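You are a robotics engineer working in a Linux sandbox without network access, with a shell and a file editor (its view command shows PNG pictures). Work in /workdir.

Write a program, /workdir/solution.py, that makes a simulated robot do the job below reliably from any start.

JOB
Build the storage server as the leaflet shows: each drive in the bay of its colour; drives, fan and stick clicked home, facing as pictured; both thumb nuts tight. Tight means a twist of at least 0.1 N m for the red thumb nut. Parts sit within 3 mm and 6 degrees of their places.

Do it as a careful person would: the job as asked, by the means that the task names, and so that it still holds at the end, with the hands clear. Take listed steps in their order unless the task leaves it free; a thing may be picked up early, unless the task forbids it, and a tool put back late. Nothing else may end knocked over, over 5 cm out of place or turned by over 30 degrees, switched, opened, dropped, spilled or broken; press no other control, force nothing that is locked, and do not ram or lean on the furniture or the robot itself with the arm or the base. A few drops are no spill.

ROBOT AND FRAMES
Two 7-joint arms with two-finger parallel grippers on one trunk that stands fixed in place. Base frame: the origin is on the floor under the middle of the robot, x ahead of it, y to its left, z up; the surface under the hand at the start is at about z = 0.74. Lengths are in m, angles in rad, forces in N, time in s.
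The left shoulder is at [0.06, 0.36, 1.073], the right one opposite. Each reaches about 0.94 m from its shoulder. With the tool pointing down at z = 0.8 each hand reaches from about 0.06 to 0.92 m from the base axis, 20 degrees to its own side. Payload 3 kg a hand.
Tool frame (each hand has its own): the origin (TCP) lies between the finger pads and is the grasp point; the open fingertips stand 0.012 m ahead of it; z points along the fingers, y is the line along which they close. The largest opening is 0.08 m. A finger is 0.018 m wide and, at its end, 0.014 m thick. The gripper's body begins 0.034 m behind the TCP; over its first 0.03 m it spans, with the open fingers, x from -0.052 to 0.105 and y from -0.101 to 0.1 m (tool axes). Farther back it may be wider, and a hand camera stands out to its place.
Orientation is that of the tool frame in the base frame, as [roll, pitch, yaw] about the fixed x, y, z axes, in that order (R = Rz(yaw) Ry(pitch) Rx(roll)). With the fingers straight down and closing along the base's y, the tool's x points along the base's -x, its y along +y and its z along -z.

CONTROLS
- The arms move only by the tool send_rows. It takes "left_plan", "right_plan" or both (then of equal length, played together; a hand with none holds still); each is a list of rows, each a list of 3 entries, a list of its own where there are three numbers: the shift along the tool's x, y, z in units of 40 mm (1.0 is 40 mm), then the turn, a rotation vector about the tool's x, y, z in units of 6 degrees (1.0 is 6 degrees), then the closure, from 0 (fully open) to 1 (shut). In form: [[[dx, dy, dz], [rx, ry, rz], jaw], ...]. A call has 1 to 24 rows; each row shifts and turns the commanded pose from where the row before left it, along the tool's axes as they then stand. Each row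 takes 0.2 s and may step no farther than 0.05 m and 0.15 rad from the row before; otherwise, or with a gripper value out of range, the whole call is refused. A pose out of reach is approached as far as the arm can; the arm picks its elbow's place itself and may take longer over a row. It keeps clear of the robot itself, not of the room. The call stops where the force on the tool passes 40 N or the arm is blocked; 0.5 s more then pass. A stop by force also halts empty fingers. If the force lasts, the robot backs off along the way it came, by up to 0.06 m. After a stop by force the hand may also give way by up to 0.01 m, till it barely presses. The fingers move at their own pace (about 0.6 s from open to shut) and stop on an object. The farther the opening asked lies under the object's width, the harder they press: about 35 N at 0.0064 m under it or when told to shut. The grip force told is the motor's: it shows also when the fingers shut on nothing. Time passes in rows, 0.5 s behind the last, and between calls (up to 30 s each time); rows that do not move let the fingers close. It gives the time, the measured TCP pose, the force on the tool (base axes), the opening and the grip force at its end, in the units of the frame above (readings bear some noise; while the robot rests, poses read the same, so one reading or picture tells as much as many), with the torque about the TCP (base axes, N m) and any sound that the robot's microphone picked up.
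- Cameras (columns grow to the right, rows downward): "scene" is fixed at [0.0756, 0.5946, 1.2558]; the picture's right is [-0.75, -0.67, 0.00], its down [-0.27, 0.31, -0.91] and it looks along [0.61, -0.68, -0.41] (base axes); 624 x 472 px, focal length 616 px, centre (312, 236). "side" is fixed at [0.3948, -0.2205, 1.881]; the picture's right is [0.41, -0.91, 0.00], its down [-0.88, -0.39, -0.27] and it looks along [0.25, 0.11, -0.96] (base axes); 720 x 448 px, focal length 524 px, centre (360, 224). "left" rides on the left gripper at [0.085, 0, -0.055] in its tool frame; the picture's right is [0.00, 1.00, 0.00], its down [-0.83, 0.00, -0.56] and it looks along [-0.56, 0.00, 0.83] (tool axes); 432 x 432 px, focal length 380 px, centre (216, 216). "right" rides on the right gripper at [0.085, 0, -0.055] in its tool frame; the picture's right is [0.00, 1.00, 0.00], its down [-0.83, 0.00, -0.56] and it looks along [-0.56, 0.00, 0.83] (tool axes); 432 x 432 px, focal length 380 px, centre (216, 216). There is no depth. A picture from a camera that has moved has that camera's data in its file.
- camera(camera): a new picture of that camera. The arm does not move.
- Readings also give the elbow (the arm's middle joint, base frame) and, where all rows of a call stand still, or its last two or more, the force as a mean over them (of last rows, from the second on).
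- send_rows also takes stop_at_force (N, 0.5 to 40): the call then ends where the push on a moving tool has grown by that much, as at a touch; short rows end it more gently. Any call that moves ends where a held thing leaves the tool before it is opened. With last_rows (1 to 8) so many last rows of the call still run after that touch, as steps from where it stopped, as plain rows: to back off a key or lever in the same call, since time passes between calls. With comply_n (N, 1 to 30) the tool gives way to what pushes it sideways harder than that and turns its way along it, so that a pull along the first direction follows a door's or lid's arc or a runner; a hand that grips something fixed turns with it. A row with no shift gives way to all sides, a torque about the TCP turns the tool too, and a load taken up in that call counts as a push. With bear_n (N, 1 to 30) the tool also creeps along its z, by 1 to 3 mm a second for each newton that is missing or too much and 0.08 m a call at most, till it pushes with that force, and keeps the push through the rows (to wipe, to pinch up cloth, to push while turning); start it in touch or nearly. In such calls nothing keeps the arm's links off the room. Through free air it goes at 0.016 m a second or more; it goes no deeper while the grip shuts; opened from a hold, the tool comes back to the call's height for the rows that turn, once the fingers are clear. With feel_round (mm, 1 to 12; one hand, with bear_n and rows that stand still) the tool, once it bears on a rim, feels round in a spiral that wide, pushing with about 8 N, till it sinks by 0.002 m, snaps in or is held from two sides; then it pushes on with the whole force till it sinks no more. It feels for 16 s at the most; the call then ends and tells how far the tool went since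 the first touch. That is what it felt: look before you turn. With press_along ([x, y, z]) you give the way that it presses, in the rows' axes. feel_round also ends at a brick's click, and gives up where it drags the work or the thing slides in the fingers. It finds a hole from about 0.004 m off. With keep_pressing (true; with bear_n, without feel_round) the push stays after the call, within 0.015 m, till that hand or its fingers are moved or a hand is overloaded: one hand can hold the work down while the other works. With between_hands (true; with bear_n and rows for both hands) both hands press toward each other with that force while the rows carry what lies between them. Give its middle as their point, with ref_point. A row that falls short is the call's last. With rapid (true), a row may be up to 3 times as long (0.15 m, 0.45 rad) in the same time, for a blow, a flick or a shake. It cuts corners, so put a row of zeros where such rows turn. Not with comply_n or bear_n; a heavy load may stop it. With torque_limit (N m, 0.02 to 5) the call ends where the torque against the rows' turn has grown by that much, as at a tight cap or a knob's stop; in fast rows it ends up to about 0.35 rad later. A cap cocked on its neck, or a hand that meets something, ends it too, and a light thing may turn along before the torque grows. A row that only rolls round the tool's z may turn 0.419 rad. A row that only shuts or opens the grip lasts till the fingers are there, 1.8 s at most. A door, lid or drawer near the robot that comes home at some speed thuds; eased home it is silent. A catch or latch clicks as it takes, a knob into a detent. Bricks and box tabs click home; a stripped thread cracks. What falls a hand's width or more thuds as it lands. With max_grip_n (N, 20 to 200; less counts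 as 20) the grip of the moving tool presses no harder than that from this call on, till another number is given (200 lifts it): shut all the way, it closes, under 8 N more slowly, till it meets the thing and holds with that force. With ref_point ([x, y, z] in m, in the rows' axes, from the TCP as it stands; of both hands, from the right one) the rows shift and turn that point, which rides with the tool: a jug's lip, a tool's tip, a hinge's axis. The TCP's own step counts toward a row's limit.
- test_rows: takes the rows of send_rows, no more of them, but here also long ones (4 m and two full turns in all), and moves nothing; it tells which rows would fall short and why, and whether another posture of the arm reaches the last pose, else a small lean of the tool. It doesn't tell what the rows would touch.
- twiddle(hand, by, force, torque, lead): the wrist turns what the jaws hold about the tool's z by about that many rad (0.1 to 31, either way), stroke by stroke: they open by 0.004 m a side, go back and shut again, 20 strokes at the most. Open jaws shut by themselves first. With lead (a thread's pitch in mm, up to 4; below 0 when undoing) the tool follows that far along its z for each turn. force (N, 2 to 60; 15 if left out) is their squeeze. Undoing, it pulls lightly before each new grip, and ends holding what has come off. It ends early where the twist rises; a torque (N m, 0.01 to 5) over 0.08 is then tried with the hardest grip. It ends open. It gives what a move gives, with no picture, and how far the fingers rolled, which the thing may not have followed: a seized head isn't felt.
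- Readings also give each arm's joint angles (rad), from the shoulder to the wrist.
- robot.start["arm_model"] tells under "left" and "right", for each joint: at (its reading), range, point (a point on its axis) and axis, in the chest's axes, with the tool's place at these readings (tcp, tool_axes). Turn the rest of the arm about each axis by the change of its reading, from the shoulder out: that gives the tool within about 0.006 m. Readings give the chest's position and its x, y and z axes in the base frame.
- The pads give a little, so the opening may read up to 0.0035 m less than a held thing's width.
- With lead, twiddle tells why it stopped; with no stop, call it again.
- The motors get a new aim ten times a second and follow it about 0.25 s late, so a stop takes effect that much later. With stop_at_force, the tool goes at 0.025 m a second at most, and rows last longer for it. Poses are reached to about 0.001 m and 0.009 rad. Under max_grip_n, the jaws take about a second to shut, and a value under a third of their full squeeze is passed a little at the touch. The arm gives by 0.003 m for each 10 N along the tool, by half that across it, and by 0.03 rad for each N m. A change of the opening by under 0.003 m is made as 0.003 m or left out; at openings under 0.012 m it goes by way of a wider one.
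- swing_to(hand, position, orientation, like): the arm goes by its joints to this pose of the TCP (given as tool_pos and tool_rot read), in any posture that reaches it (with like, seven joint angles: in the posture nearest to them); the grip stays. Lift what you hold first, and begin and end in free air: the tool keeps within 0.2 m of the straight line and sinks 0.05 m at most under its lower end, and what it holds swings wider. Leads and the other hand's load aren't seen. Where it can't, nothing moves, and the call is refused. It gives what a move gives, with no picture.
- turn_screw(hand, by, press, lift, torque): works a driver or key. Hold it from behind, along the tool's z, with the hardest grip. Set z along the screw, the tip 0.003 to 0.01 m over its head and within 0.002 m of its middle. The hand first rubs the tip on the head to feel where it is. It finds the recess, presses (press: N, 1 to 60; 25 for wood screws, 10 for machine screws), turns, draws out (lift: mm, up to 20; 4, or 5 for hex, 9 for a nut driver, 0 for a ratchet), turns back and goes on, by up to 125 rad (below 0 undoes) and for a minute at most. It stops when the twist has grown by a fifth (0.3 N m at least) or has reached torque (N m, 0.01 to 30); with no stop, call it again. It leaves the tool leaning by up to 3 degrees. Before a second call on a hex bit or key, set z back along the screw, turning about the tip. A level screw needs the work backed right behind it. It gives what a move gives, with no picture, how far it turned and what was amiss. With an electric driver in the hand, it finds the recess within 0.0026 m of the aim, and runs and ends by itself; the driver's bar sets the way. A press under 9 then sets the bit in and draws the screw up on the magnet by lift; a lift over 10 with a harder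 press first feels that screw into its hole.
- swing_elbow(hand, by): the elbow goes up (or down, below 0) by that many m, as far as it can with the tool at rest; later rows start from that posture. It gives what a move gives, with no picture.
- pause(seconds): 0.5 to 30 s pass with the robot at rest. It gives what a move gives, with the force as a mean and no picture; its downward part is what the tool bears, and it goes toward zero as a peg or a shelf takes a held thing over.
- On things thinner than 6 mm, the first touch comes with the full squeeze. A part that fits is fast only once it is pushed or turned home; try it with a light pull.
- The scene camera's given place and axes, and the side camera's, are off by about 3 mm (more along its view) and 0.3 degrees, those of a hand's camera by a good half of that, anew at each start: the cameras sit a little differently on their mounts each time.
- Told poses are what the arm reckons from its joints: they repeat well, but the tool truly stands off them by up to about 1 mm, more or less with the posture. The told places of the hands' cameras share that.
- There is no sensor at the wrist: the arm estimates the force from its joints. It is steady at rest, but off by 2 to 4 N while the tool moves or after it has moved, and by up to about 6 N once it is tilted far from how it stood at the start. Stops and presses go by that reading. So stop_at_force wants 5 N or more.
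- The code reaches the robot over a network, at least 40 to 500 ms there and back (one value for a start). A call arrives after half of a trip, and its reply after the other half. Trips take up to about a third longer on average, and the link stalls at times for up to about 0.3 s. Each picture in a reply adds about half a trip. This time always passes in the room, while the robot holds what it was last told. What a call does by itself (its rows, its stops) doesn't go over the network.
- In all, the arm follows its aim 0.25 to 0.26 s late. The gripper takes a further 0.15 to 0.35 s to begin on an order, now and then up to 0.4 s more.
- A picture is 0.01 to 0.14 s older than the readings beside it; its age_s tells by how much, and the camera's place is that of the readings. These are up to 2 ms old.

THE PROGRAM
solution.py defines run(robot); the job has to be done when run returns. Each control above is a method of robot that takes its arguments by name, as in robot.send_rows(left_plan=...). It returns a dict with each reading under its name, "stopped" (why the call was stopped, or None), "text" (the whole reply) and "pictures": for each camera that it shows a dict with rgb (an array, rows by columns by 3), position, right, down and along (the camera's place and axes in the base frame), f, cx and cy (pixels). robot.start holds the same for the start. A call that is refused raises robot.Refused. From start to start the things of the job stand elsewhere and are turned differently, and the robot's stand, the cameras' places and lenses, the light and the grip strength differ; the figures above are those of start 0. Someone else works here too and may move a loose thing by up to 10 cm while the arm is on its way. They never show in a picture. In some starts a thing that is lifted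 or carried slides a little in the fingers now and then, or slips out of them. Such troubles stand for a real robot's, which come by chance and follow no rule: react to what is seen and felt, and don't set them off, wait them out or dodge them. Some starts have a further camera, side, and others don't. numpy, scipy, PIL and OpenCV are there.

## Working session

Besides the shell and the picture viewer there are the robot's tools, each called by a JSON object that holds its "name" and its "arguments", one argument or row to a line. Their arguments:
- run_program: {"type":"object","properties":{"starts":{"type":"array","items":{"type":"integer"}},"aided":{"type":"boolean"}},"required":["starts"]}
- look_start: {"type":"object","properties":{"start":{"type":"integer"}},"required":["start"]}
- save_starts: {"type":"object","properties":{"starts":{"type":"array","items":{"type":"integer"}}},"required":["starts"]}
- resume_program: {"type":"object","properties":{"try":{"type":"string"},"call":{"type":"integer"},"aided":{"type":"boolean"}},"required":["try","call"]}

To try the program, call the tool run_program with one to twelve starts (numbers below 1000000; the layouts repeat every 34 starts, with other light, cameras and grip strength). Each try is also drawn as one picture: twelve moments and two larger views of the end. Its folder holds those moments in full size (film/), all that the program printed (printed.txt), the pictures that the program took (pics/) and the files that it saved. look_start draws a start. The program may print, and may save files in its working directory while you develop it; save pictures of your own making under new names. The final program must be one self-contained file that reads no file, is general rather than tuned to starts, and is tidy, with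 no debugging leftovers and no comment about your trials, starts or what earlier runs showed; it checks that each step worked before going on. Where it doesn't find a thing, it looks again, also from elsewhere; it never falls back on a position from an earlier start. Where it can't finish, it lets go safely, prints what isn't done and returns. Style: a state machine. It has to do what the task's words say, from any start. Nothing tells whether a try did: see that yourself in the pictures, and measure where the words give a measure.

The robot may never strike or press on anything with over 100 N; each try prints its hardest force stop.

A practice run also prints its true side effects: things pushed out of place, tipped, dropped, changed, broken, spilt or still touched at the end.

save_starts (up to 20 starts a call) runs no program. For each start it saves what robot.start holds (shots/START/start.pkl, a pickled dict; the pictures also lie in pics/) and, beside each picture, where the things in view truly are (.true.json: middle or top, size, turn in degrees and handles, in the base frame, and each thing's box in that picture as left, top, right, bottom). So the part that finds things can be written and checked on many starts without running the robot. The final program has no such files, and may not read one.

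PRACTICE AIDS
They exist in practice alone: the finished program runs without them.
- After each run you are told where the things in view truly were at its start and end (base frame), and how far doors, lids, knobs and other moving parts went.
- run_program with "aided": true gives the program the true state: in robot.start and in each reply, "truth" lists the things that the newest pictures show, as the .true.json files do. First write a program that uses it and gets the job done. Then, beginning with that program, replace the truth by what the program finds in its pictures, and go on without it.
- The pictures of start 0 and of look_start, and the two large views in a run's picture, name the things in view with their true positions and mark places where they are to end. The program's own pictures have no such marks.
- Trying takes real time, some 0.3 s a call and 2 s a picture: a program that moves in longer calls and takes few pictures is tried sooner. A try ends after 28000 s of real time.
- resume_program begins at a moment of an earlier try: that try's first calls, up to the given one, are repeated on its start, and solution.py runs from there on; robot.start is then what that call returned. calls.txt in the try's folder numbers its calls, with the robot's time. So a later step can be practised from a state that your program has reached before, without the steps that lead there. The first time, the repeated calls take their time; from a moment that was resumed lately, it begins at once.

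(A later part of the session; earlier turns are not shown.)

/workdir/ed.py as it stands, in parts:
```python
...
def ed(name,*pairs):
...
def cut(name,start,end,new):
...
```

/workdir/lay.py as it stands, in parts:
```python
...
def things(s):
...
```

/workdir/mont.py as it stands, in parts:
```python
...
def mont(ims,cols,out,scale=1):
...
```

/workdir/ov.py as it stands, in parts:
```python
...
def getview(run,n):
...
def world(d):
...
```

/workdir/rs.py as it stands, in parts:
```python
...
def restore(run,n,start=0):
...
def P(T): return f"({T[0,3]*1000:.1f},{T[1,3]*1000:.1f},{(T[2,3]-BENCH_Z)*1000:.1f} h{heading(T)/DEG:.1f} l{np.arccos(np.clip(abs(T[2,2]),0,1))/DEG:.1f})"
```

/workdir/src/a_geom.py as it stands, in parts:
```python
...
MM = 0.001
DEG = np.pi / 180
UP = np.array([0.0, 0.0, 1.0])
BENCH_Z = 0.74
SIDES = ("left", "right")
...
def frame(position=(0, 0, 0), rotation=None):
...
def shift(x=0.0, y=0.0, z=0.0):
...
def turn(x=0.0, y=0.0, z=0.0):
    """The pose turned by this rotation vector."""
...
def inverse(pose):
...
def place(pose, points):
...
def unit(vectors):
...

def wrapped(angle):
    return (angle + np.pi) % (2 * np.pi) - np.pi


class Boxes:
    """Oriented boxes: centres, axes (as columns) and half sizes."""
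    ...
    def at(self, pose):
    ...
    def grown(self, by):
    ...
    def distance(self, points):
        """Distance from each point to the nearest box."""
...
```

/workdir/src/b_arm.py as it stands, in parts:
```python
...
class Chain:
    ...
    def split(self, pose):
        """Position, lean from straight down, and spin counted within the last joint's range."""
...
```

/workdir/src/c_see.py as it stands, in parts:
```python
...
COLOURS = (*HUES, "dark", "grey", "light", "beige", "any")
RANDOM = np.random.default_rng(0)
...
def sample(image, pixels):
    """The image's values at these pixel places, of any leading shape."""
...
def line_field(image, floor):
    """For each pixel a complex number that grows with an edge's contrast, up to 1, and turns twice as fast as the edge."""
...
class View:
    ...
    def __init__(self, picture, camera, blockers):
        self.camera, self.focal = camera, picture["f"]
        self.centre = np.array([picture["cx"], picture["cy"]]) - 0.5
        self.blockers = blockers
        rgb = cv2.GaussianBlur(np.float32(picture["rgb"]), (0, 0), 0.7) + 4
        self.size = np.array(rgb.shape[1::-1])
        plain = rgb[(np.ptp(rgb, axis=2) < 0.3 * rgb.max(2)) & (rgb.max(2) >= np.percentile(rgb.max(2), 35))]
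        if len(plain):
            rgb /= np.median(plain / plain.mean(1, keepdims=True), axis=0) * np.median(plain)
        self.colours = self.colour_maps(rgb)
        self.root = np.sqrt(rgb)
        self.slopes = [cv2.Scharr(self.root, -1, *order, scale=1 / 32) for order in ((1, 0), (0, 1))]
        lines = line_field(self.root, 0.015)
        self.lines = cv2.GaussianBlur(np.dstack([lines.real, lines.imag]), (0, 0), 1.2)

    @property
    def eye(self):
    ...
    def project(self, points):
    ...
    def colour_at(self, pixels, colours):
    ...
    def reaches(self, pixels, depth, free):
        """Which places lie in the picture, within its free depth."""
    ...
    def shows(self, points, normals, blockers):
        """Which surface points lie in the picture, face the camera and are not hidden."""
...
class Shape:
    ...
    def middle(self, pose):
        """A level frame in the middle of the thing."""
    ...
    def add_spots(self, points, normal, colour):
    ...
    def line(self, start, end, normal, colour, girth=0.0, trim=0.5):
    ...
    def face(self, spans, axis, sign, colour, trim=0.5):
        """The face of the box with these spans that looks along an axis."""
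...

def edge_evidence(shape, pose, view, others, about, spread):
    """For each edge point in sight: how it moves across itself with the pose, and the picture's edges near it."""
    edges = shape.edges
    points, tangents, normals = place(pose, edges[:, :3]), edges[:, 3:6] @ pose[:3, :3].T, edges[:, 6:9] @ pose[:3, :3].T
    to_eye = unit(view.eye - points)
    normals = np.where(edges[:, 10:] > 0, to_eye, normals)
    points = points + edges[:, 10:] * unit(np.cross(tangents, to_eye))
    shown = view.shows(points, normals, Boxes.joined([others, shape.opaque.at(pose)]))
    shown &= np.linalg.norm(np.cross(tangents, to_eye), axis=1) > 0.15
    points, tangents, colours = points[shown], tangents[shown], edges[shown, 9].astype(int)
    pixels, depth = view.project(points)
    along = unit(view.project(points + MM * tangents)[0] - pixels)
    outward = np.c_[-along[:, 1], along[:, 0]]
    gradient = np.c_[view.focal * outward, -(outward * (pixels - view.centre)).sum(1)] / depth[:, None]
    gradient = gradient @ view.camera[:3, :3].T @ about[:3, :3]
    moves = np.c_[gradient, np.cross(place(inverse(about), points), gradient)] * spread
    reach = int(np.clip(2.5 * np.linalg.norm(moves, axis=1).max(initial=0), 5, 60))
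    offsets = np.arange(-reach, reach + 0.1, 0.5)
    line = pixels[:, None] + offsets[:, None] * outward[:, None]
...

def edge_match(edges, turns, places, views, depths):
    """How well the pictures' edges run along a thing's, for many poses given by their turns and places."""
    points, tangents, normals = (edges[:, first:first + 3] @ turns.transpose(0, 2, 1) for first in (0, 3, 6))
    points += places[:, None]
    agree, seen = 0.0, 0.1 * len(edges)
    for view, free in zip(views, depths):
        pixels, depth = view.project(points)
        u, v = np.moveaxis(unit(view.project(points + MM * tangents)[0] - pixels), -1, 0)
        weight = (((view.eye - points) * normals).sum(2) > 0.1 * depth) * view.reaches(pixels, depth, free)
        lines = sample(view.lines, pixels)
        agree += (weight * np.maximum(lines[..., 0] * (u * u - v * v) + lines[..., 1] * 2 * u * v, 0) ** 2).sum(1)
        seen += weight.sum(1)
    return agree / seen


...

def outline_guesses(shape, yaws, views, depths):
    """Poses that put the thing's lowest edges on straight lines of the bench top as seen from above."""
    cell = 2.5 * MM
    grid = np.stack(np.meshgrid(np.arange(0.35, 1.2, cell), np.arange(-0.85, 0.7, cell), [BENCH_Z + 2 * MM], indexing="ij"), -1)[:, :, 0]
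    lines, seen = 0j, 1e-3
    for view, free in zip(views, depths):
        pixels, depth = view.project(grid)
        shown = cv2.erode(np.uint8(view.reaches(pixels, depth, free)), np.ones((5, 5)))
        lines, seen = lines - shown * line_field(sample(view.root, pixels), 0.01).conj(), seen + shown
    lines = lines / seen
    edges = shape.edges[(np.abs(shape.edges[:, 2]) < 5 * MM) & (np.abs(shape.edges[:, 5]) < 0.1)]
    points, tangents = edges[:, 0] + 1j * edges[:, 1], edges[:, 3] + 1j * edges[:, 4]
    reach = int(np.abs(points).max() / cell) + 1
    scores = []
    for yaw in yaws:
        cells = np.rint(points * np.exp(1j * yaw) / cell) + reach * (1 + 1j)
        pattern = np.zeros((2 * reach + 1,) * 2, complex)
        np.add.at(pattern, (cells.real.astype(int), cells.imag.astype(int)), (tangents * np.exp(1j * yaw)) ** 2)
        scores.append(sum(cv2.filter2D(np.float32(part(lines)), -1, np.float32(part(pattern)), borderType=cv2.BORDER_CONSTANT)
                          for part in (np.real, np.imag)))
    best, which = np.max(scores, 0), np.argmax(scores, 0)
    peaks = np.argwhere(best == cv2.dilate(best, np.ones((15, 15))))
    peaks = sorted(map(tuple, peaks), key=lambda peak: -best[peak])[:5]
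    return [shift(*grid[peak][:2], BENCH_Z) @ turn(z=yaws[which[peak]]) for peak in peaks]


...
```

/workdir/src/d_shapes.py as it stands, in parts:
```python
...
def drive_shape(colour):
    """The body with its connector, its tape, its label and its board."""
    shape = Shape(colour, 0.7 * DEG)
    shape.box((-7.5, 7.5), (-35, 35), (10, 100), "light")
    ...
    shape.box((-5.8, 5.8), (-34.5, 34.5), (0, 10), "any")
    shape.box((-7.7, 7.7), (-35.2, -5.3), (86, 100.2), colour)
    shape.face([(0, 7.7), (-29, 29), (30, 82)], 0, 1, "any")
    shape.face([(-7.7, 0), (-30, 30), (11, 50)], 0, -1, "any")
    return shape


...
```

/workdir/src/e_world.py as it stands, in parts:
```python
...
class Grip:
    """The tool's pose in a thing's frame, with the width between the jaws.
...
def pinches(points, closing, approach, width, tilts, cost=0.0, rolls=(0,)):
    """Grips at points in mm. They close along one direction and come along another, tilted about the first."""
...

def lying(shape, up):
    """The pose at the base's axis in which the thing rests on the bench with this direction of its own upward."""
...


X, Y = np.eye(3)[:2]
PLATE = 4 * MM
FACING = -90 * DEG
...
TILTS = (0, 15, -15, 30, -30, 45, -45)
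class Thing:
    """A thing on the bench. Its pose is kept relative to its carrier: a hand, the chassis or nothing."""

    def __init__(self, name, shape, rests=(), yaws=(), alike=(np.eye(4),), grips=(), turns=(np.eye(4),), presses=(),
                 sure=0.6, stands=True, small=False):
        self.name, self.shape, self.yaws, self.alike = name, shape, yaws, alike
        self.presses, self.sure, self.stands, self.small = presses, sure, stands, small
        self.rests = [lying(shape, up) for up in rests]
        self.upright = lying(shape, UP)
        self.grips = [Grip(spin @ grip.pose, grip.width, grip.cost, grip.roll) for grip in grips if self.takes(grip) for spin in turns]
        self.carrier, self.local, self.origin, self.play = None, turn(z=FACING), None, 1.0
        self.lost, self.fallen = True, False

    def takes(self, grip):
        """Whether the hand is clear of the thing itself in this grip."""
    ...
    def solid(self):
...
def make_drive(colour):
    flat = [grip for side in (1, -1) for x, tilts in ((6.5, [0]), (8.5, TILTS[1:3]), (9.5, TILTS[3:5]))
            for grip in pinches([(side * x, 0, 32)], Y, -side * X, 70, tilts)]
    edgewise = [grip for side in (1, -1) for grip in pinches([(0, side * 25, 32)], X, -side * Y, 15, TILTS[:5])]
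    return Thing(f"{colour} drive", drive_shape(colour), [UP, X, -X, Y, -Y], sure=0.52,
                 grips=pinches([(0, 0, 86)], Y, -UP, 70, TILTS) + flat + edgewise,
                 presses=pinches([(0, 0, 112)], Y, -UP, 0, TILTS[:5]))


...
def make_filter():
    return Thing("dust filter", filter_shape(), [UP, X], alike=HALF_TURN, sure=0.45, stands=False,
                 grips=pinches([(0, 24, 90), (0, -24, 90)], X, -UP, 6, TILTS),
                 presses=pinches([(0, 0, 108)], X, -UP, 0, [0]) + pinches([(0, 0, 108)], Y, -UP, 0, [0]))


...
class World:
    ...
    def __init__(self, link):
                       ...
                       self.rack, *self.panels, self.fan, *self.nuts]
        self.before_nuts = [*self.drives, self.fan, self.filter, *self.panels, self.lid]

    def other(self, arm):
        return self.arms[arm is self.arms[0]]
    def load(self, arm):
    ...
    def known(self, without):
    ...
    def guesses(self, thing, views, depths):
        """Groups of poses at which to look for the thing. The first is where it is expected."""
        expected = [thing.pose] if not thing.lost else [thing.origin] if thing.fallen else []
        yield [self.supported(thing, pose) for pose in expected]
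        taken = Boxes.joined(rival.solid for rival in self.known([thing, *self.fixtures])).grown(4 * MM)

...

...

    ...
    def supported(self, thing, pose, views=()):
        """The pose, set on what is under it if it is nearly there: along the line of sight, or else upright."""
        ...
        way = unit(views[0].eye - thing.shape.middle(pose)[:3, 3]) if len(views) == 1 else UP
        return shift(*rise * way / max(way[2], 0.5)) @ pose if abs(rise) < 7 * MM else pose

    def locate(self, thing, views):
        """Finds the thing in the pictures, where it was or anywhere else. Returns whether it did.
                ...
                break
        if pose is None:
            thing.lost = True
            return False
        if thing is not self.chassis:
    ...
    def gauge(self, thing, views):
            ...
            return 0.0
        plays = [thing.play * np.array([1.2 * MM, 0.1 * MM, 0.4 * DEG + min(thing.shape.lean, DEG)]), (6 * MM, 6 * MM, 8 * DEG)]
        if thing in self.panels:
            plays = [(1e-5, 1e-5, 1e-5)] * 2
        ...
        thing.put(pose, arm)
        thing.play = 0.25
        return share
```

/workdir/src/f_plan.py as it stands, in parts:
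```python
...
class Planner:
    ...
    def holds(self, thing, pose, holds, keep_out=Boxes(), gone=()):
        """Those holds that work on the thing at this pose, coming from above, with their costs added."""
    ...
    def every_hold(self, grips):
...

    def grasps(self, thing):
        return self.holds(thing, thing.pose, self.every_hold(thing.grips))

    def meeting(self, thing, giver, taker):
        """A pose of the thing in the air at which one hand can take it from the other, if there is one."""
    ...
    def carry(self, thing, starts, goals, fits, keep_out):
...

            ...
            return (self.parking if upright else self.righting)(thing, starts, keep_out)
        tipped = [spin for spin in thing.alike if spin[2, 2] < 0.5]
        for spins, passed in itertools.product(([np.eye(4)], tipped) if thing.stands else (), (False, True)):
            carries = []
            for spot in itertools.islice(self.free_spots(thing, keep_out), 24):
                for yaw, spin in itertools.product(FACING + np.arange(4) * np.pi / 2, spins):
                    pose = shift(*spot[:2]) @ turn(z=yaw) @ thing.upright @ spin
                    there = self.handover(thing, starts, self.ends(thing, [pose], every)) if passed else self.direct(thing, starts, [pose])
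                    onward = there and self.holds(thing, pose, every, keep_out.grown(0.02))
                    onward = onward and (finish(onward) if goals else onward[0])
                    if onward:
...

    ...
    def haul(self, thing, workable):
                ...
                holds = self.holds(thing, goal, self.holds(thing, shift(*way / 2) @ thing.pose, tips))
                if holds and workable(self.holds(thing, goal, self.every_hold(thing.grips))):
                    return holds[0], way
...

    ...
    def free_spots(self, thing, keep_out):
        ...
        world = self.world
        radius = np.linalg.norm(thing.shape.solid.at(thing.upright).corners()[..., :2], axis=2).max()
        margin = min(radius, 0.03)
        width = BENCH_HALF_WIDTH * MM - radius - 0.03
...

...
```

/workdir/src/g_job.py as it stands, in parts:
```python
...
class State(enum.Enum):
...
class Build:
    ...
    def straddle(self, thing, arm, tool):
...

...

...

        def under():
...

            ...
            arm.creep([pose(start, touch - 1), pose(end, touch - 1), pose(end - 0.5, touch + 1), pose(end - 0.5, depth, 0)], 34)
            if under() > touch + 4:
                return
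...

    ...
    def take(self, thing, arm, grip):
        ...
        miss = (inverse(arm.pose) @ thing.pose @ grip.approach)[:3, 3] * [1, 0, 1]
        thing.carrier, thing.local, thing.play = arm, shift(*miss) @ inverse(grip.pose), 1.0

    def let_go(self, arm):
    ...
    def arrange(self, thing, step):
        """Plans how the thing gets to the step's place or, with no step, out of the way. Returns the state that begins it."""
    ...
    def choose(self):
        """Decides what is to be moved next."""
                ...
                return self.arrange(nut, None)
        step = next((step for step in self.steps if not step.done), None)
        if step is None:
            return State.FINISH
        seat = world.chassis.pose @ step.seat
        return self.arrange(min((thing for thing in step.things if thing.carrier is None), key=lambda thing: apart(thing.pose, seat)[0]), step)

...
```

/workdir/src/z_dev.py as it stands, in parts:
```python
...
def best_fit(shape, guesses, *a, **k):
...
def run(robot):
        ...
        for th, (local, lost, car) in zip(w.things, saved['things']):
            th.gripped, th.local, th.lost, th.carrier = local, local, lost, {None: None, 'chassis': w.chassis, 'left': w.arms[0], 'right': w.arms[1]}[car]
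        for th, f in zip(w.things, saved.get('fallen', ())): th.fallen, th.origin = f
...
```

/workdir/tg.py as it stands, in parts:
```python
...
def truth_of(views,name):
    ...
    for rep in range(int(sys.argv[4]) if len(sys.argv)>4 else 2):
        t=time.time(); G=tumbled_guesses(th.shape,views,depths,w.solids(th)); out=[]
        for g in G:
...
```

View /workdir/tmp/b.png

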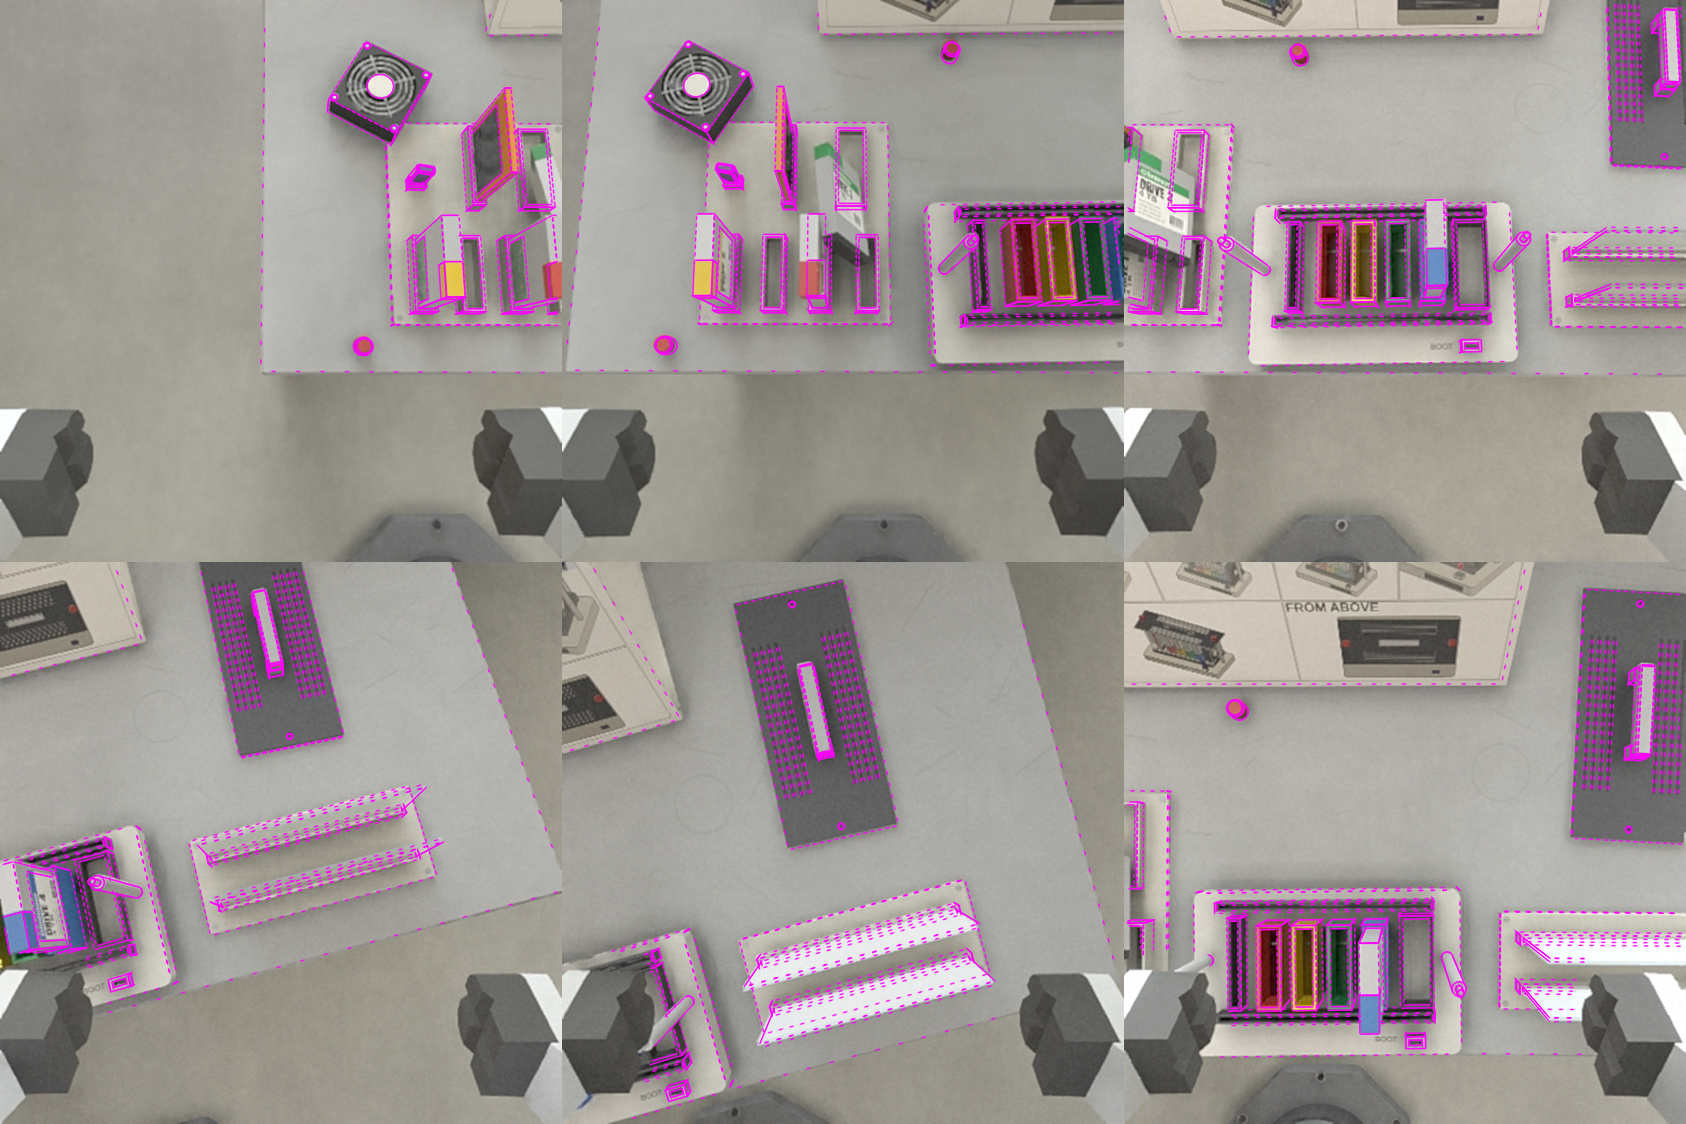

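View /workdir/tmp/a.png

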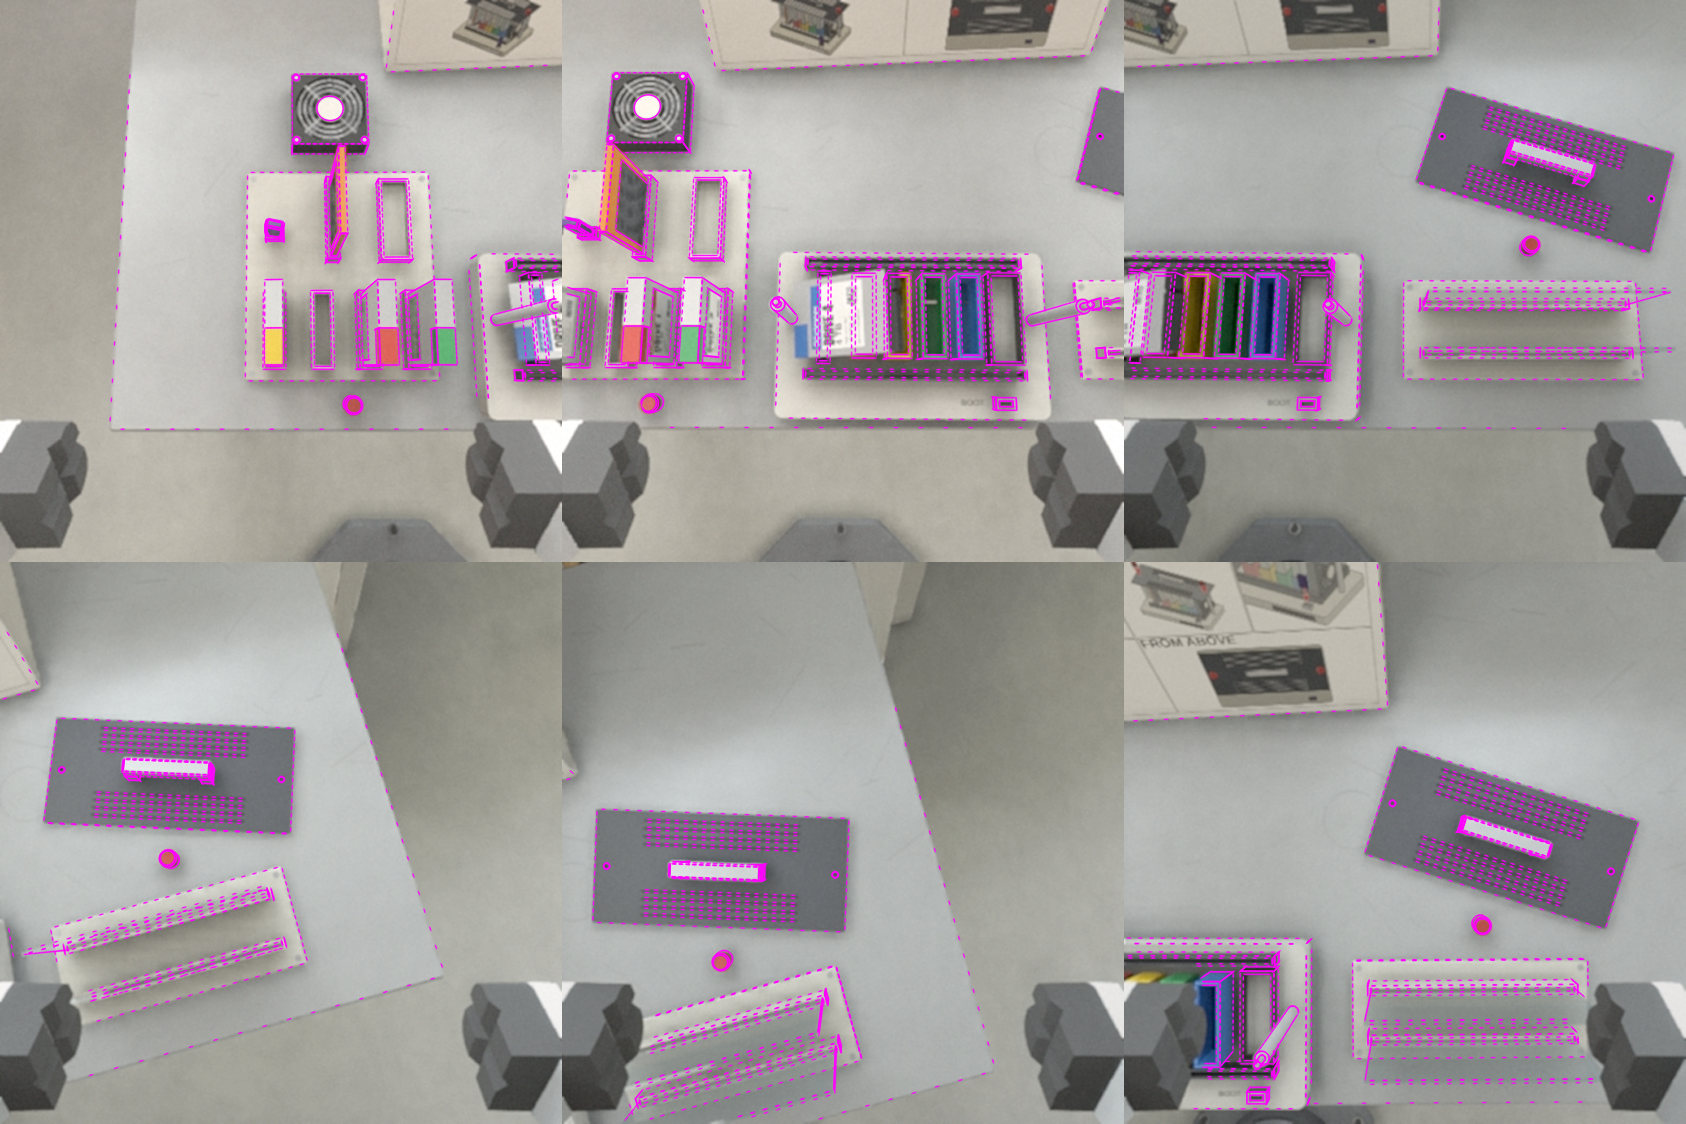

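```bash
cd /workdir && python slips.py '0[23][0-9]' 2>&1 | tail -20; cat crp.py; ls runs | tail -15; du -sh runs
```

```text
030 40 dust filter PICK #169 dt 127.5 p 749 295 189 
030 40 boot stick PICK #331 dt 891.5 p 709 354 208 
030 46 blue drive PICK #55 dt None p 610 258 184 
030 58 dust filter PICK #139 dt 132.5 p 701 246 126 built
033 83 thumb nut PLACE #58 dt 78.5 p 552 269 130 
033 89 thumb nut PLACE #93 dt None p 814 -259 191 
033 90 thumb nut PLACE #332 dt 901.5 p 627 -353 228 
033 91 thumb nut PLACE #34 dt None p 750 -361 188 
035 129 red drive CARRY #162 dt 5.5 p 610 161 260 
035 93 lid CARRY #320 dt 5.5 p 858 -404 147 
037 1023 blue drive CARRY #96 dt 9.5 p 616 -107 260 
037 1025 green drive CARRY #71 dt 5.5 p 659 64 209 
037 1026 thumb nut CARRY #284 dt 7.5 p 715 36 128 
037 1047 dust filter CARRY #215 dt 5.5 p 701 196 202 built
62 {'fan': 134, 'nut': 85, 'drive': 83, 'filter': 18, 'panel': 33, 'lid': 17, 'stick': 11}
"""crp.py RUN:x,y,z ... : for each, the two latest pictures that show the point best"""
from rs import *
ims=[]
for a in sys.argv[1:]:
    run,p=a.split(':')[:2]; lo=int(a.split(':')[2]); c=np.array(list(map(float,p.split(','))))/1000+[0,0,BENCH_Z]; got=[]
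    for f in sorted(glob.glob(f'runs/{run}/v*.pkl')):
        n=int(f[-7:-4])
        if n<lo: continue
        d=load(f); l=(c-d['camera'][:3,3])@d['camera'][:3,:3]
        if l[2]>0 and np.abs(l[:2]/l[2]).max()<0.42 and all(np.linalg.norm(d['camera'][:3,3]-e)>0.12 for e in got):
            got.append(d['camera'][:3,3]); v=getview(run,n); px,dep=v.project(c); r=int(0.12*v.focal/dep)
            im=cv2.copyMakeBorder(v.rgb[:,:,::-1].copy(),400,400,400,400,0); x,y=px.astype(int)+400
            im=cv2.resize(im[y-r:y+r,x-r:x+r],(330,330),interpolation=cv2.INTER_CUBIC); cv2.putText(im,f"{run[9:]} {n}",(2,14),0,0.5,(0,255,255)); ims.append(im)
            if len(got)==2: break
mont(ims,min(len(ims),6),'tmp/a.png')
036_start71
036_start83
036_start93
037_start1021
037_start1022
037_start1023
037_start1024
037_start1025
037_start1026
037_start1028
037_start1035
037_start1041
037_start1045
037_start1047
037_start1048
3.8G	runs
```

```bash
cd /workdir && cat > t60.py <<'E'
from rs import *
from ov import world
ims=[]
for name,sign in (("green drive",1),("blue drive",1),("green drive",-1),("red drive",-1)):
    best=[]
    for f in glob.glob('runs/037_start10[24]*/v*.pkl')[::2]:
        d=load(f)
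        for n,p,l in d['things']:
            if n==name and not l:
                c=place(p,[sign*0.0075,0,0.05]); e=d['camera'][:3,3]-c; lc=-e@d['camera'][:3,:3]
                if lc[2]>0 and np.abs(lc[:2]/lc[2]).max()<0.4: best.append((unit(e)@p[:3,0]*sign/np.linalg.norm(e)**0.5,f,p))
    best.sort(key=lambda b:-b[0]); s,f,p=best[0]; v=getview(f.split('/')[1],f[-7:-4]); print(s,f)
    g=np.stack(np.meshgrid([sign*7.6],np.arange(-45,45,0.2),np.arange(110,-10,-0.2),indexing='ij'),-1)[0].transpose(1,0,2)*MM
    im=np.ascontiguousarray(sample(v.rgb,v.project(place(p,g))[0])[:,:,::-1])
    for z in range(0,101,10): cv2.line(im,(0,(110-z)*5),(20,(110-z)*5),(255,0,255))
    for y in range(-40,41,10): cv2.line(im,((y+45)*5,0),((y+45)*5,20),(255,0,255))
    ims.append(im)
mont(ims,4,'tmp/a.png')
E
python t60.py
```

```text
1.6290714717088355 runs/037_start1026/v223.pkl
2.444574838938495 runs/037_start1021/v089.pkl
1.8964691895066956 runs/037_start1041/v086.pkl
1.9402156407042015 runs/037_start1028/v124.pkl
```

View /workdir/tmp/a.png

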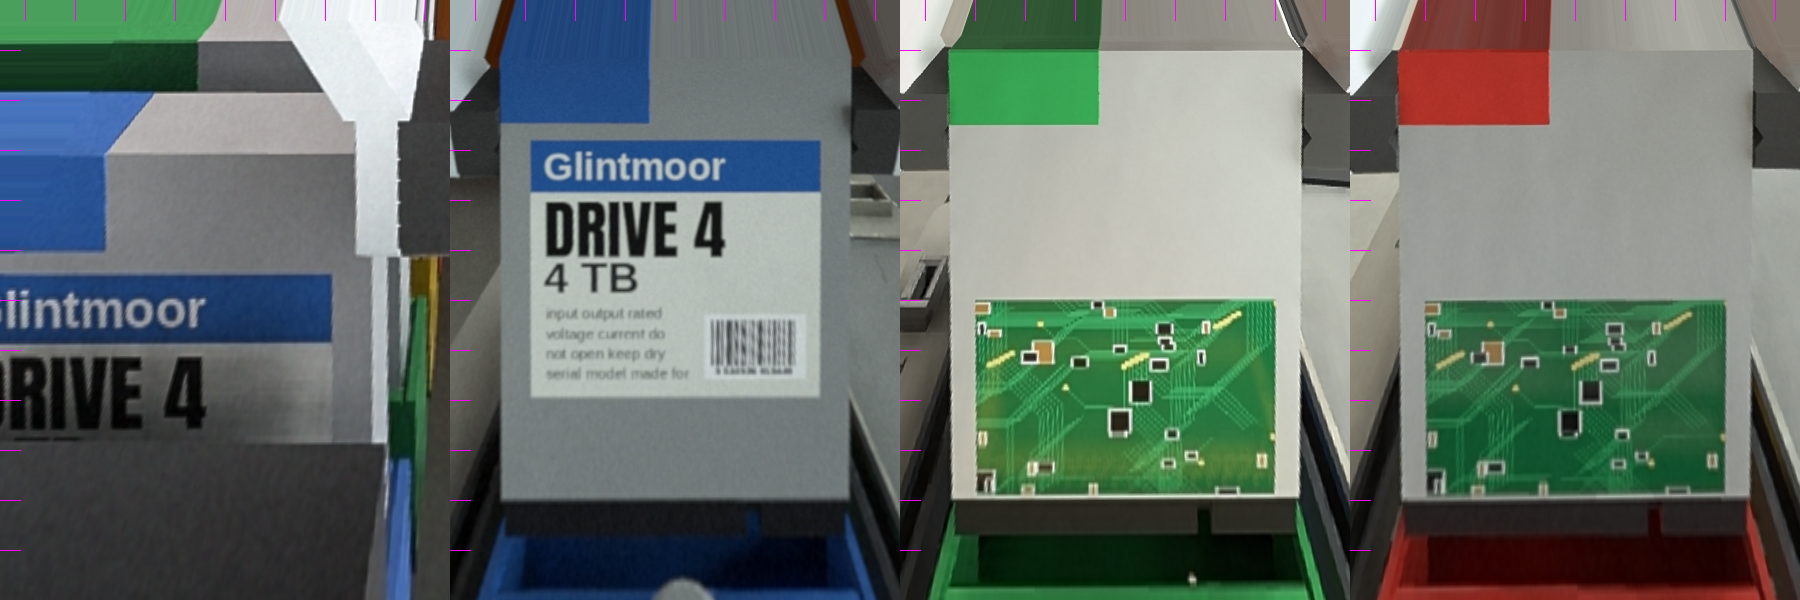

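```bash
cd /workdir && cat ed.py && cat > tmp/e1.py <<'E'
from ed import *
cut('c','def edge_match(','def outline_guesses(','''def unexplained(view, colour, known, others, free):
    """The picture's lines that are no edges of the known things, and its free depth without their patches of this colour."""
    drawn, free = np.zeros((*view.size[::-1], 2), np.float32), free.copy()
    for shape, pose in known:
        points, tangents, _ = edges_in_sight(shape, pose, view, others)
        for start, end in zip(*(view.project(points + side * tangents)[0] for side in (-6 * MM, 6 * MM))):
            doubled = np.exp(2j * np.arctan2(*(end - start)[::-1]))
            cv2.line(drawn, np.int32(start + 0.5), np.int32(end + 0.5), (doubled.real, doubled.imag), 4)
        for pixel, depth in zip(*view.project(place(pose, shape.spots[shape.spots[:, 6] == colour, :3]))):
            cv2.circle(free, np.int32(pixel / 4 + 0.5), int(9 * MM * view.focal / depth / 4) + 1, 0, -1)
    lines = line_field(view.root, 0.02)
    lines = np.dstack([lines.real, lines.imag])
    return lines * ((drawn * unit(lines)).sum(2, keepdims=True) < 0.7), free


def tumbled_guesses(shape, views, depths, known, others):
    """Poses of any lean at which the thing accounts for colours and lines that the known things don't."""
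    colour = COLOURS.index(shape.colour)
    lines, depths = zip(*(unexplained(view, colour, known, others, free) for view, free in zip(views, depths)))
    spots, edges = (RANDOM.permutation(part[shape.opaque.distance(part[:, :3]) > 0])[:count]
                    for part, count in ((shape.spots[shape.spots[:, 6] == colour], 50), (shape.edges, 140)))
    hub, corners = spots[:, :3].mean(0), shape.solid.corners().reshape(-1, 3)
    size = np.linalg.norm(corners - hub, axis=1).max()

    def support(points, normals):
        """For each view: the pixels of these points, and which of them are in sight."""
        for view, free in zip(views, depths):
            pixels, depth = view.project(points)
            yield view, pixels, (((view.eye - points) * normals).sum(-1) > 0.1 * depth) & view.reaches(pixels, depth, free)

    def colouring(points, normals):
        return sum(seen * (view.colour_at(pixels, colour) - 0.5) for view, pixels, seen in support(points, normals))

    def score(turns, places, width):
        turns = turns.as_matrix().transpose(0, 2, 1)
        marks = colouring((spots[:, :3] - hub) @ turns + places[:, None], spots[:, 3:6] @ turns).mean(1)
        points, tangents, blur = (edges[:, :3] - hub) @ turns + places[:, None], edges[:, 3:6] @ turns, 1 + 4 * width
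        for field, (view, pixels, seen) in zip(lines, support(points, edges[:, 6:9] @ turns)):
            u, v = np.moveaxis(unit(view.project(points + MM * tangents)[0] - pixels), -1, 0)
            found = sample(cv2.GaussianBlur(field, (0, 0), blur) * blur, pixels)
            marks += 2 * (seen * (np.clip(found[..., 0] * (u * u - v * v) + found[..., 1] * 2 * u * v, 0, 1) - 0.1)).mean(1)
        sunk = BENCH_Z - ((corners - hub) @ turns[..., 2:]).min((1, 2)) - places[:, 2]
        return marks - np.maximum(sunk / size - 0.2 * width, 0)

    places = [np.array([[0.7, 0, BENCH_Z]])]
    for view in views:
        rays = view.rays(RANDOM.permutation(np.argwhere(view.colours[..., colour] > 0.7)[:, ::-1])[:1500].repeat(10, 0))
        places.append(view.eye + rays * (BENCH_Z + RANDOM.uniform(0, 0.17, (len(rays), 1)) - view.eye[2]) / rays[:, 2:])
    places = np.concatenate(places)
    odds = np.exp(4 * colouring(places, UP))
    places, turns = places[RANDOM.choice(len(places), 8000, p=odds / odds.sum())], Rotation.random(8000, RANDOM)
    places -= turns.apply(RANDOM.choice(spots[:, :3], 8000) - hub)
    brood = 1
    for width in 0.85 ** np.arange(18):
        marks = score(turns, places, width).reshape(-1, brood)
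        leaders = (marks.argmax(1) + brood * np.arange(len(marks)))[np.argsort(-marks.max(1))[:int(12 + 500 * width ** 3)]]
        guesses = [frame(places[leader], turns[leader].as_matrix()) @ shift(*-hub) for leader in leaders[:5]]
        brood = 3000 // len(leaders)
        noise = width * RANDOM.normal(size=(len(leaders) * brood, 6)) * np.tile(np.linspace(0, 1, brood), len(leaders))[:, None]
        turns, places = Rotation.from_rotvec(0.3 * noise[:, :3]) * turns[leaders.repeat(brood)], places[leaders.repeat(brood)] + 0.08 * size * noise[:, 3:]
    return guesses


''')
ed('c','''        lines = line_field(self.root, 0.015)
        self.lines = cv2.GaussianBlur(np.dstack([lines.real, lines.imag]), (0, 0), 1.2)
''','',
'''def edge_evidence(shape, pose, view, others, about, spread):
    """For each edge point in sight: how it moves across itself with the pose, and the picture's edges near it."""
    edges''','''def edges_in_sight(shape, pose, view, others):
    """The points, tangents and colours of those edges that the view shows."""
    edges''',
'''    points, tangents, colours = points[shown], tangents[shown], edges[shown, 9].astype(int)
''','''    return points[shown], tangents[shown], edges[shown, 9].astype(int)


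def edge_evidence(shape, pose, view, others, about, spread):
    """For each edge point in sight: how it moves across itself with the pose, and the picture's edges near it."""
    points, tangents, colours = edges_in_sight(shape, pose, view, others)
''')
ed('d','''    shape.face([(0, 7.7), (-29, 29), (30, 82)], 0, 1, "any")
''','''    shape.face([(0, 7.7), (-29, 29), (31, 82)], 0, 1, "any")
    shape.line((7.7, -29, 72), (7.7, 29, 72), X, colour)
    shape.add_spots(np.linspace((7.7, -26, 77), (7.7, 26, 77), 6), X, colour)
''')
ed('a','UP = np.array([0.0, 0.0, 1.0])\n','X, Y, UP = np.eye(3)\n')
ed('e','X, Y = np.eye(3)[:2]\n','')
E
PYTHONPATH=$PYTHONPATH:. python tmp/e1.py; sed -i 's/tumbled_guesses(th.shape,views,depths,w.solids(th))/tumbled_guesses(th.shape,views,depths,[(t.shape,t.pose) for t in w.known([th])],others)/' tg.py
(timeout 500 python tg.py 037_start1025 "green drive" 76,78,83,85 3 & timeout 500 python tg.py 037_start1023 "blue drive" 99,101,106,108 3; wait)
```

```text
"""tiny exact-replace helper"""
def ed(name,*pairs):
    import glob
    p=glob.glob(f'/workdir/src/{name}_*.py')[0]; s=open(p).read()
    for a,b in zip(pairs[::2],pairs[1::2]):
        assert s.count(a)==1,(s.count(a),a)
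        s=s.replace(a,b)
    open(p,'w').write(s)
def cut(name,start,end,new):
    import glob
    p=glob.glob(f'/workdir/src/{name}_*.py')[0]; s=open(p).read()
    assert s.count(start)==1,(s.count(start),start)
    i=s.index(start); j=s.index(end,i+len(start)) if end else len(s)
    open(p,'w').write(s[:i]+new+s[j:])
[0.718, 0.09, 0.794] 99
['2mm t100 0.61', '2mm t99 0.61', '2mm t99 0.61', '2mm t99 0.61', '2mm t99 0.61'] 10s
['2mm t103 0.59', '1mm t100 0.61', '2mm t99 0.61', '2mm t98 0.61', '1mm t102 0.60'] 9s
['1mm t101 0.60', '2mm t99 0.61', '2mm t99 0.61', '1mm t100 0.61', '1mm t101 0.60'] 10s
[0.617, -0.014, 0.808] 116
['1mm t116 0.60', '1mm t116 0.60', '1mm t115 0.60', '10mm t128 0.60', '10mm t129 0.60'] 9s
['1mm t116 0.60', '1mm t116 0.60', '1mm t116 0.60', '0mm t116 0.61', '0mm t117 0.60'] 10s
['1mm t115 0.60', '1mm t115 0.60', '1mm t116 0.60', '1mm t115 0.60', '1mm t116 0.61'] 9s
```

```bash
cd /workdir && cat > tmp/e1.py <<'E'
from ed import *
ed('a','''def wrapped(angle):''','''def square(pose):
    """Whether one of the pose's axes is upright."""
    return np.abs(pose[2, :3]).max() > np.cos(4 * DEG)


def wrapped(angle):''')
ed('e',
'''def lying(shape, up):''','''def rim_pinches(closing, half, heights, inset, width):
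    """Grips on the faces of an upright plate, all round its rim."""
    along, (low, high) = np.cross(UP, closing), heights
    sides = [(side * along, [side * (half - inset) * along + z * UP for z in np.linspace(low + 10, high - 10, 4)]) for side in (1, -1)]
    ends = [(way, [side * (half - 10) * along + z * UP for side in (-1, 0, 1)]) for way, z in ((UP, high - inset), (-UP, low + inset))]
    return [grip for outward, points in sides + ends for grip in pinches(points, closing, -outward, width, TILTS, 1)]


def flat_pinches(width, thickness, heights, tilts=(0, 15, -15, 30, -30)):
    """Grips across a plate that lies on either face, with the fingertips just over what it lies on."""
    return [grip for side, z, tilt in itertools.product((1, -1), heights, tilts)
            for grip in pinches([(side * (0.9 - thickness / 2 + 12 * np.cos(tilt * DEG) + 9.3 * abs(np.sin(tilt * DEG))), 0, z)], Y, -side * X, width, [tilt])]


def lying(shape, up):''',
'''    """A thing on the bench. Its pose is kept relative to its carrier: a hand, the chassis or nothing."""

    def __init__(self, name, shape, rests=(), yaws=(), alike=(np.eye(4),), grips=(), turns=(np.eye(4),), presses=(),
''','''    """A thing on the bench. Its pose is kept relative to its carrier: a hand, the chassis or nothing.

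    Its rescues are further grips, for when it has fallen."""

    def __init__(self, name, shape, rests=(), yaws=(), alike=(np.eye(4),), grips=(), rescues=(), turns=(np.eye(4),), presses=(),
''',
'''        self.grips = [Grip(spin @ grip.pose, grip.width, grip.cost, grip.roll) for grip in grips if self.takes(grip) for spin in turns]
        self.carrier, self.local, self.origin, self.play = None, turn(z=FACING), None, 1.0
''','''        self.grips, self.rescues = ([Grip(spin @ grip.pose, grip.width, grip.cost, grip.roll) for grip in group if self.takes(grip) for spin in turns]
                                    for group in (grips, rescues))
        self.carrier, self.local, self.origin, self.play = None, turn(z=FACING), None, np.zeros(3)
''',
'''    flat = [grip for side in (1, -1) for x, tilts in ((6.5, [0]), (8.5, TILTS[1:3]), (9.5, TILTS[3:5]))
            for grip in pinches([(side * x, 0, 32)], Y, -side * X, 70, tilts)]
    edgewise = [grip for side in (1, -1) for grip in pinches([(0, side * 25, 32)], X, -side * Y, 15, TILTS[:5])]
''','''    across = flat_pinches(70, 15, (22, 40, 62, 86), TILTS) + pinches([(0, 0, 22)], Y, UP, 70, TILTS, 1)
''',
'''grips=pinches([(0, 0, 86)], Y, -UP, 70, TILTS) + flat + edgewise,''','''grips=pinches([(0, 0, 86)], Y, -UP, 70, TILTS), rescues=across + rim_pinches(X, 35, (10, 100), 8, 15),''',
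'''                 grips=pinches([(0, 24, 90), (0, -24, 90)], X, -UP, 6, TILTS),
''','''                 grips=pinches([(0, 24, 90), (0, -24, 90)], X, -UP, 6, TILTS),
                 rescues=flat_pinches(80, 6, (20, 40)) + rim_pinches(X, 40, (0, 96), 3, 6),
''',
'''        expected = [thing.pose] if not thing.lost else [thing.origin] if thing.fallen else []
        yield [self.supported(thing, pose) for pose in expected]
''','''        expected = thing.origin if thing.lost else thing.pose
        yield [] if expected is None else [self.supported(thing, expected)]
''',
'''if abs(rise) < 7 * MM else pose''','''if abs(rise) < 7 * MM and (square(pose) or not thing.fallen or thing in self.nuts) else pose''',
'''        if pose is None:
            thing.lost = True
''','''        doubtful = len(views) > 4 if pose is None else len(views) > 1 and thing.fallen and not thing.small
        if doubtful and thing.presses or doubtful and thing in (self.lid, *self.nuts):
            guesses = tumbled_guesses(thing.shape, views, depths, [(other.shape, other.pose) for other in self.known([thing])], others)
            match = best_fit(thing.shape, guesses, views, others, depths, False, True)
            if match[1] > mark + 0.02:
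                pose, thing.fallen = match[0], True
        if pose is None:
            thing.lost = True
''',
'''        plays = [thing.play * np.array([1.2 * MM, 0.1 * MM, 0.4 * DEG + min(thing.shape.lean, DEG)]), (6 * MM, 6 * MM, 8 * DEG)]
''','''        plays = [thing.play, (6 * MM, 6 * MM, 8 * DEG)]
''',
'''        thing.play = 0.25
''','''        thing.play = np.minimum(thing.play, [0.3 * MM, 0.1 * MM, 0.3 * DEG])
''',
'''        self.before_nuts = [*self.drives, self.fan, self.filter, *self.panels, self.lid]
''','''        self.before_nuts = [*self.drives, self.fan, self.filter, *self.panels, self.lid]
        self.parts = [*self.before_nuts, *self.nuts, self.stick]
''',
'''if doubtful and thing.presses or doubtful and thing in (self.lid, *self.nuts):''','''if doubtful and thing in self.parts:''')
ed('g','''        thing.carrier, thing.local, thing.play = arm, shift(*miss) @ inverse(grip.pose), 1.0
''','''        askew = thing.fallen and not thing.small and not square(thing.pose)
        thing.play = np.array([2.5 * MM, 2 * MM, 3 * DEG] if askew else [1.2 * MM, 0.1 * MM, 0.4 * DEG + min(thing.shape.lean, DEG)])
        thing.carrier, thing.local = arm, shift(*miss) @ inverse(grip.pose)
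''',
'''            if under() > touch + 4:''','''            if under() > touch + min(4, 0.45 * depth):''',
'''        step = next((step for step in self.steps if not step.done), None)
        if step is None:
            return State.FINISH
        seat''','''        steps = [step for step in self.steps if not step.done]
        if not steps:
            return State.FINISH
        for step in sorted((step for step in steps if step.things[0] in world.drives), key=lambda step: not step.things[0].fallen):
            with contextlib.suppress(Trouble):
                return self.arrange(step.things[0], step)
        step = steps[0]
        seat''')
ed('f','''        return self.holds(thing, thing.pose, self.every_hold(thing.grips))

    def meeting''','''        return self.holds(thing, thing.pose if pose is None else pose, self.every_hold(thing.grips + thing.rescues * thing.fallen), keep_out)

    def meeting''','''    def grasps(self, thing):
''','''    def grasps(self, thing, pose=None, keep_out=Boxes()):
        """The holds by which the thing can be taken where it is, or at this pose."""
''',
'''workable(self.holds(thing, goal, self.every_hold(thing.grips)))''','''workable(self.grasps(thing, goal))''',
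'''        tipped = [spin for spin in thing.alike if spin[2, 2] < 0.5]
        for spins, passed in itertools.product(([np.eye(4)], tipped) if thing.stands else (), (False, True)):
''','''        stances = [[thing.upright], [thing.upright @ spin for spin in thing.alike if spin[2, 2] < 0.5]] if thing.stands else []
        if thing.fallen and thing in self.world.drives:
            stances.append(thing.rests[1:])
        for rests, passed in itertools.product(stances, (False, True)):
''',
'''for yaw, spin in itertools.product(FACING + np.arange(4) * np.pi / 2, spins):
                    pose = shift(*spot[:2]) @ turn(z=yaw) @ thing.upright @ spin
''','''for yaw, rest in itertools.product(FACING + np.arange(4) * np.pi / 2, rests):
                    pose = shift(*spot[:2]) @ turn(z=yaw) @ rest
''',
'''self.holds(thing, pose, every, keep_out.grown(0.02))
                    onward''','''self.grasps(thing, pose, keep_out.grown(0.02))
                    onward''',
'''        radius = np.linalg.norm(thing.shape.solid.at(thing.upright).corners()[..., :2], axis=2).max()
''','''        rests = thing.rests if thing.fallen else [thing.upright]
        radius = max(np.linalg.norm(thing.shape.solid.at(rest).corners()[..., :2], axis=2).max() for rest in rests)
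''')
E
PYTHONPATH=$PYTHONPATH:. python tmp/e1.py; sed -i 's/th.gripped, th.local, th.lost, th.carrier = local, local, lost/th.local, th.lost, th.carrier = local, lost/' src/z_dev.py
cat > t61.py <<'E'
"""t61.py RUN SN name views : locate + plan offline"""
from rs import *
from tg import truth_of
def show(b,s):
    c=b.plan; th=b.thing
    if s in (State.PICK,State.CARRY,State.HAND_OVER):
        g=c.first.grip
        print(s.name,th.name,'seat' if c.final else 'relay',c.first.arm.side,f'cost{c.first.cost:.1f} w{g.width*1000:.0f} at',(g.pose[:3,3]*1000).round(),g.pose[:3,2].round(1),'tool',P(th.pose@g.pose),'goal',c.goal is not None and P(c.goal),f"via {P(c.meeting)} tool{P(c.meeting@c.second.grip.pose)}" if c.second else '')
    else: print(s.name,th.name)
if __name__=='__main__':
    run,n,name=sys.argv[1:4]; b=restore(run,int(n)); w=b.world; th=next(t for t in w.things if t.name==name and t.fallen)
    if len(sys.argv)>4:
        views=[getview(run,n) for n in sys.argv[4].split(',')]; t=time.time(); print(w.locate(th,views),P(th.pose),truth_of(views,name)['centre'],th.shape.middle(th.pose)[:3,3],time.time()-t)
    t=time.time(); print(len(b.planner.grasps(th)),'grasps'); show(b,b.choose()); print(time.time()-t)
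E
ls runs/037_start1025/s*.pkl runs/037_start1023/s*.pkl | tr '\n' ' '
```

```text
runs/037_start1023/s013.pkl runs/037_start1023/s030.pkl runs/037_start1023/s042.pkl runs/037_start1023/s047.pkl runs/037_start1023/s054.pkl runs/037_start1023/s069.pkl runs/037_start1023/s086.pkl runs/037_start1023/s097.pkl runs/037_start1023/s123.pkl runs/037_start1023/s146.pkl runs/037_start1023/s170.pkl runs/037_start1023/s194.pkl runs/037_start1023/s217.pkl runs/037_start1023/s244.pkl runs/037_start1023/s271.pkl runs/037_start1023/s294.pkl runs/037_start1025/s013.pkl runs/037_start1025/s027.pkl runs/037_start1025/s037.pkl runs/037_start1025/s042.pkl runs/037_start1025/s061.pkl runs/037_start1025/s072.pkl runs/037_start1025/s097.pkl runs/037_start1025/s108.pkl 
```

```bash
cd /workdir && (timeout 500 python t61.py 037_start1025 72 "green drive" 76,78,83,85 & timeout 500 python t61.py 037_start1023 97 "blue drive" 99,101,106,108; wait)
```

```text
False (616.2,-106.4,173.9 h-90.6 l0.4) [0.617, -0.014, 0.808] [ 0.62 -0.11  0.96] 14.719563722610474
104 grasps
SURVEY blue drive
0.10964584350585938
False (659.1,64.5,123.3 h-89.9 l0.2) [0.718, 0.09, 0.794] [0.66 0.06 0.91] 14.90529489517212
97 grasps
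SURVEY green drive
0.0754694938659668
```

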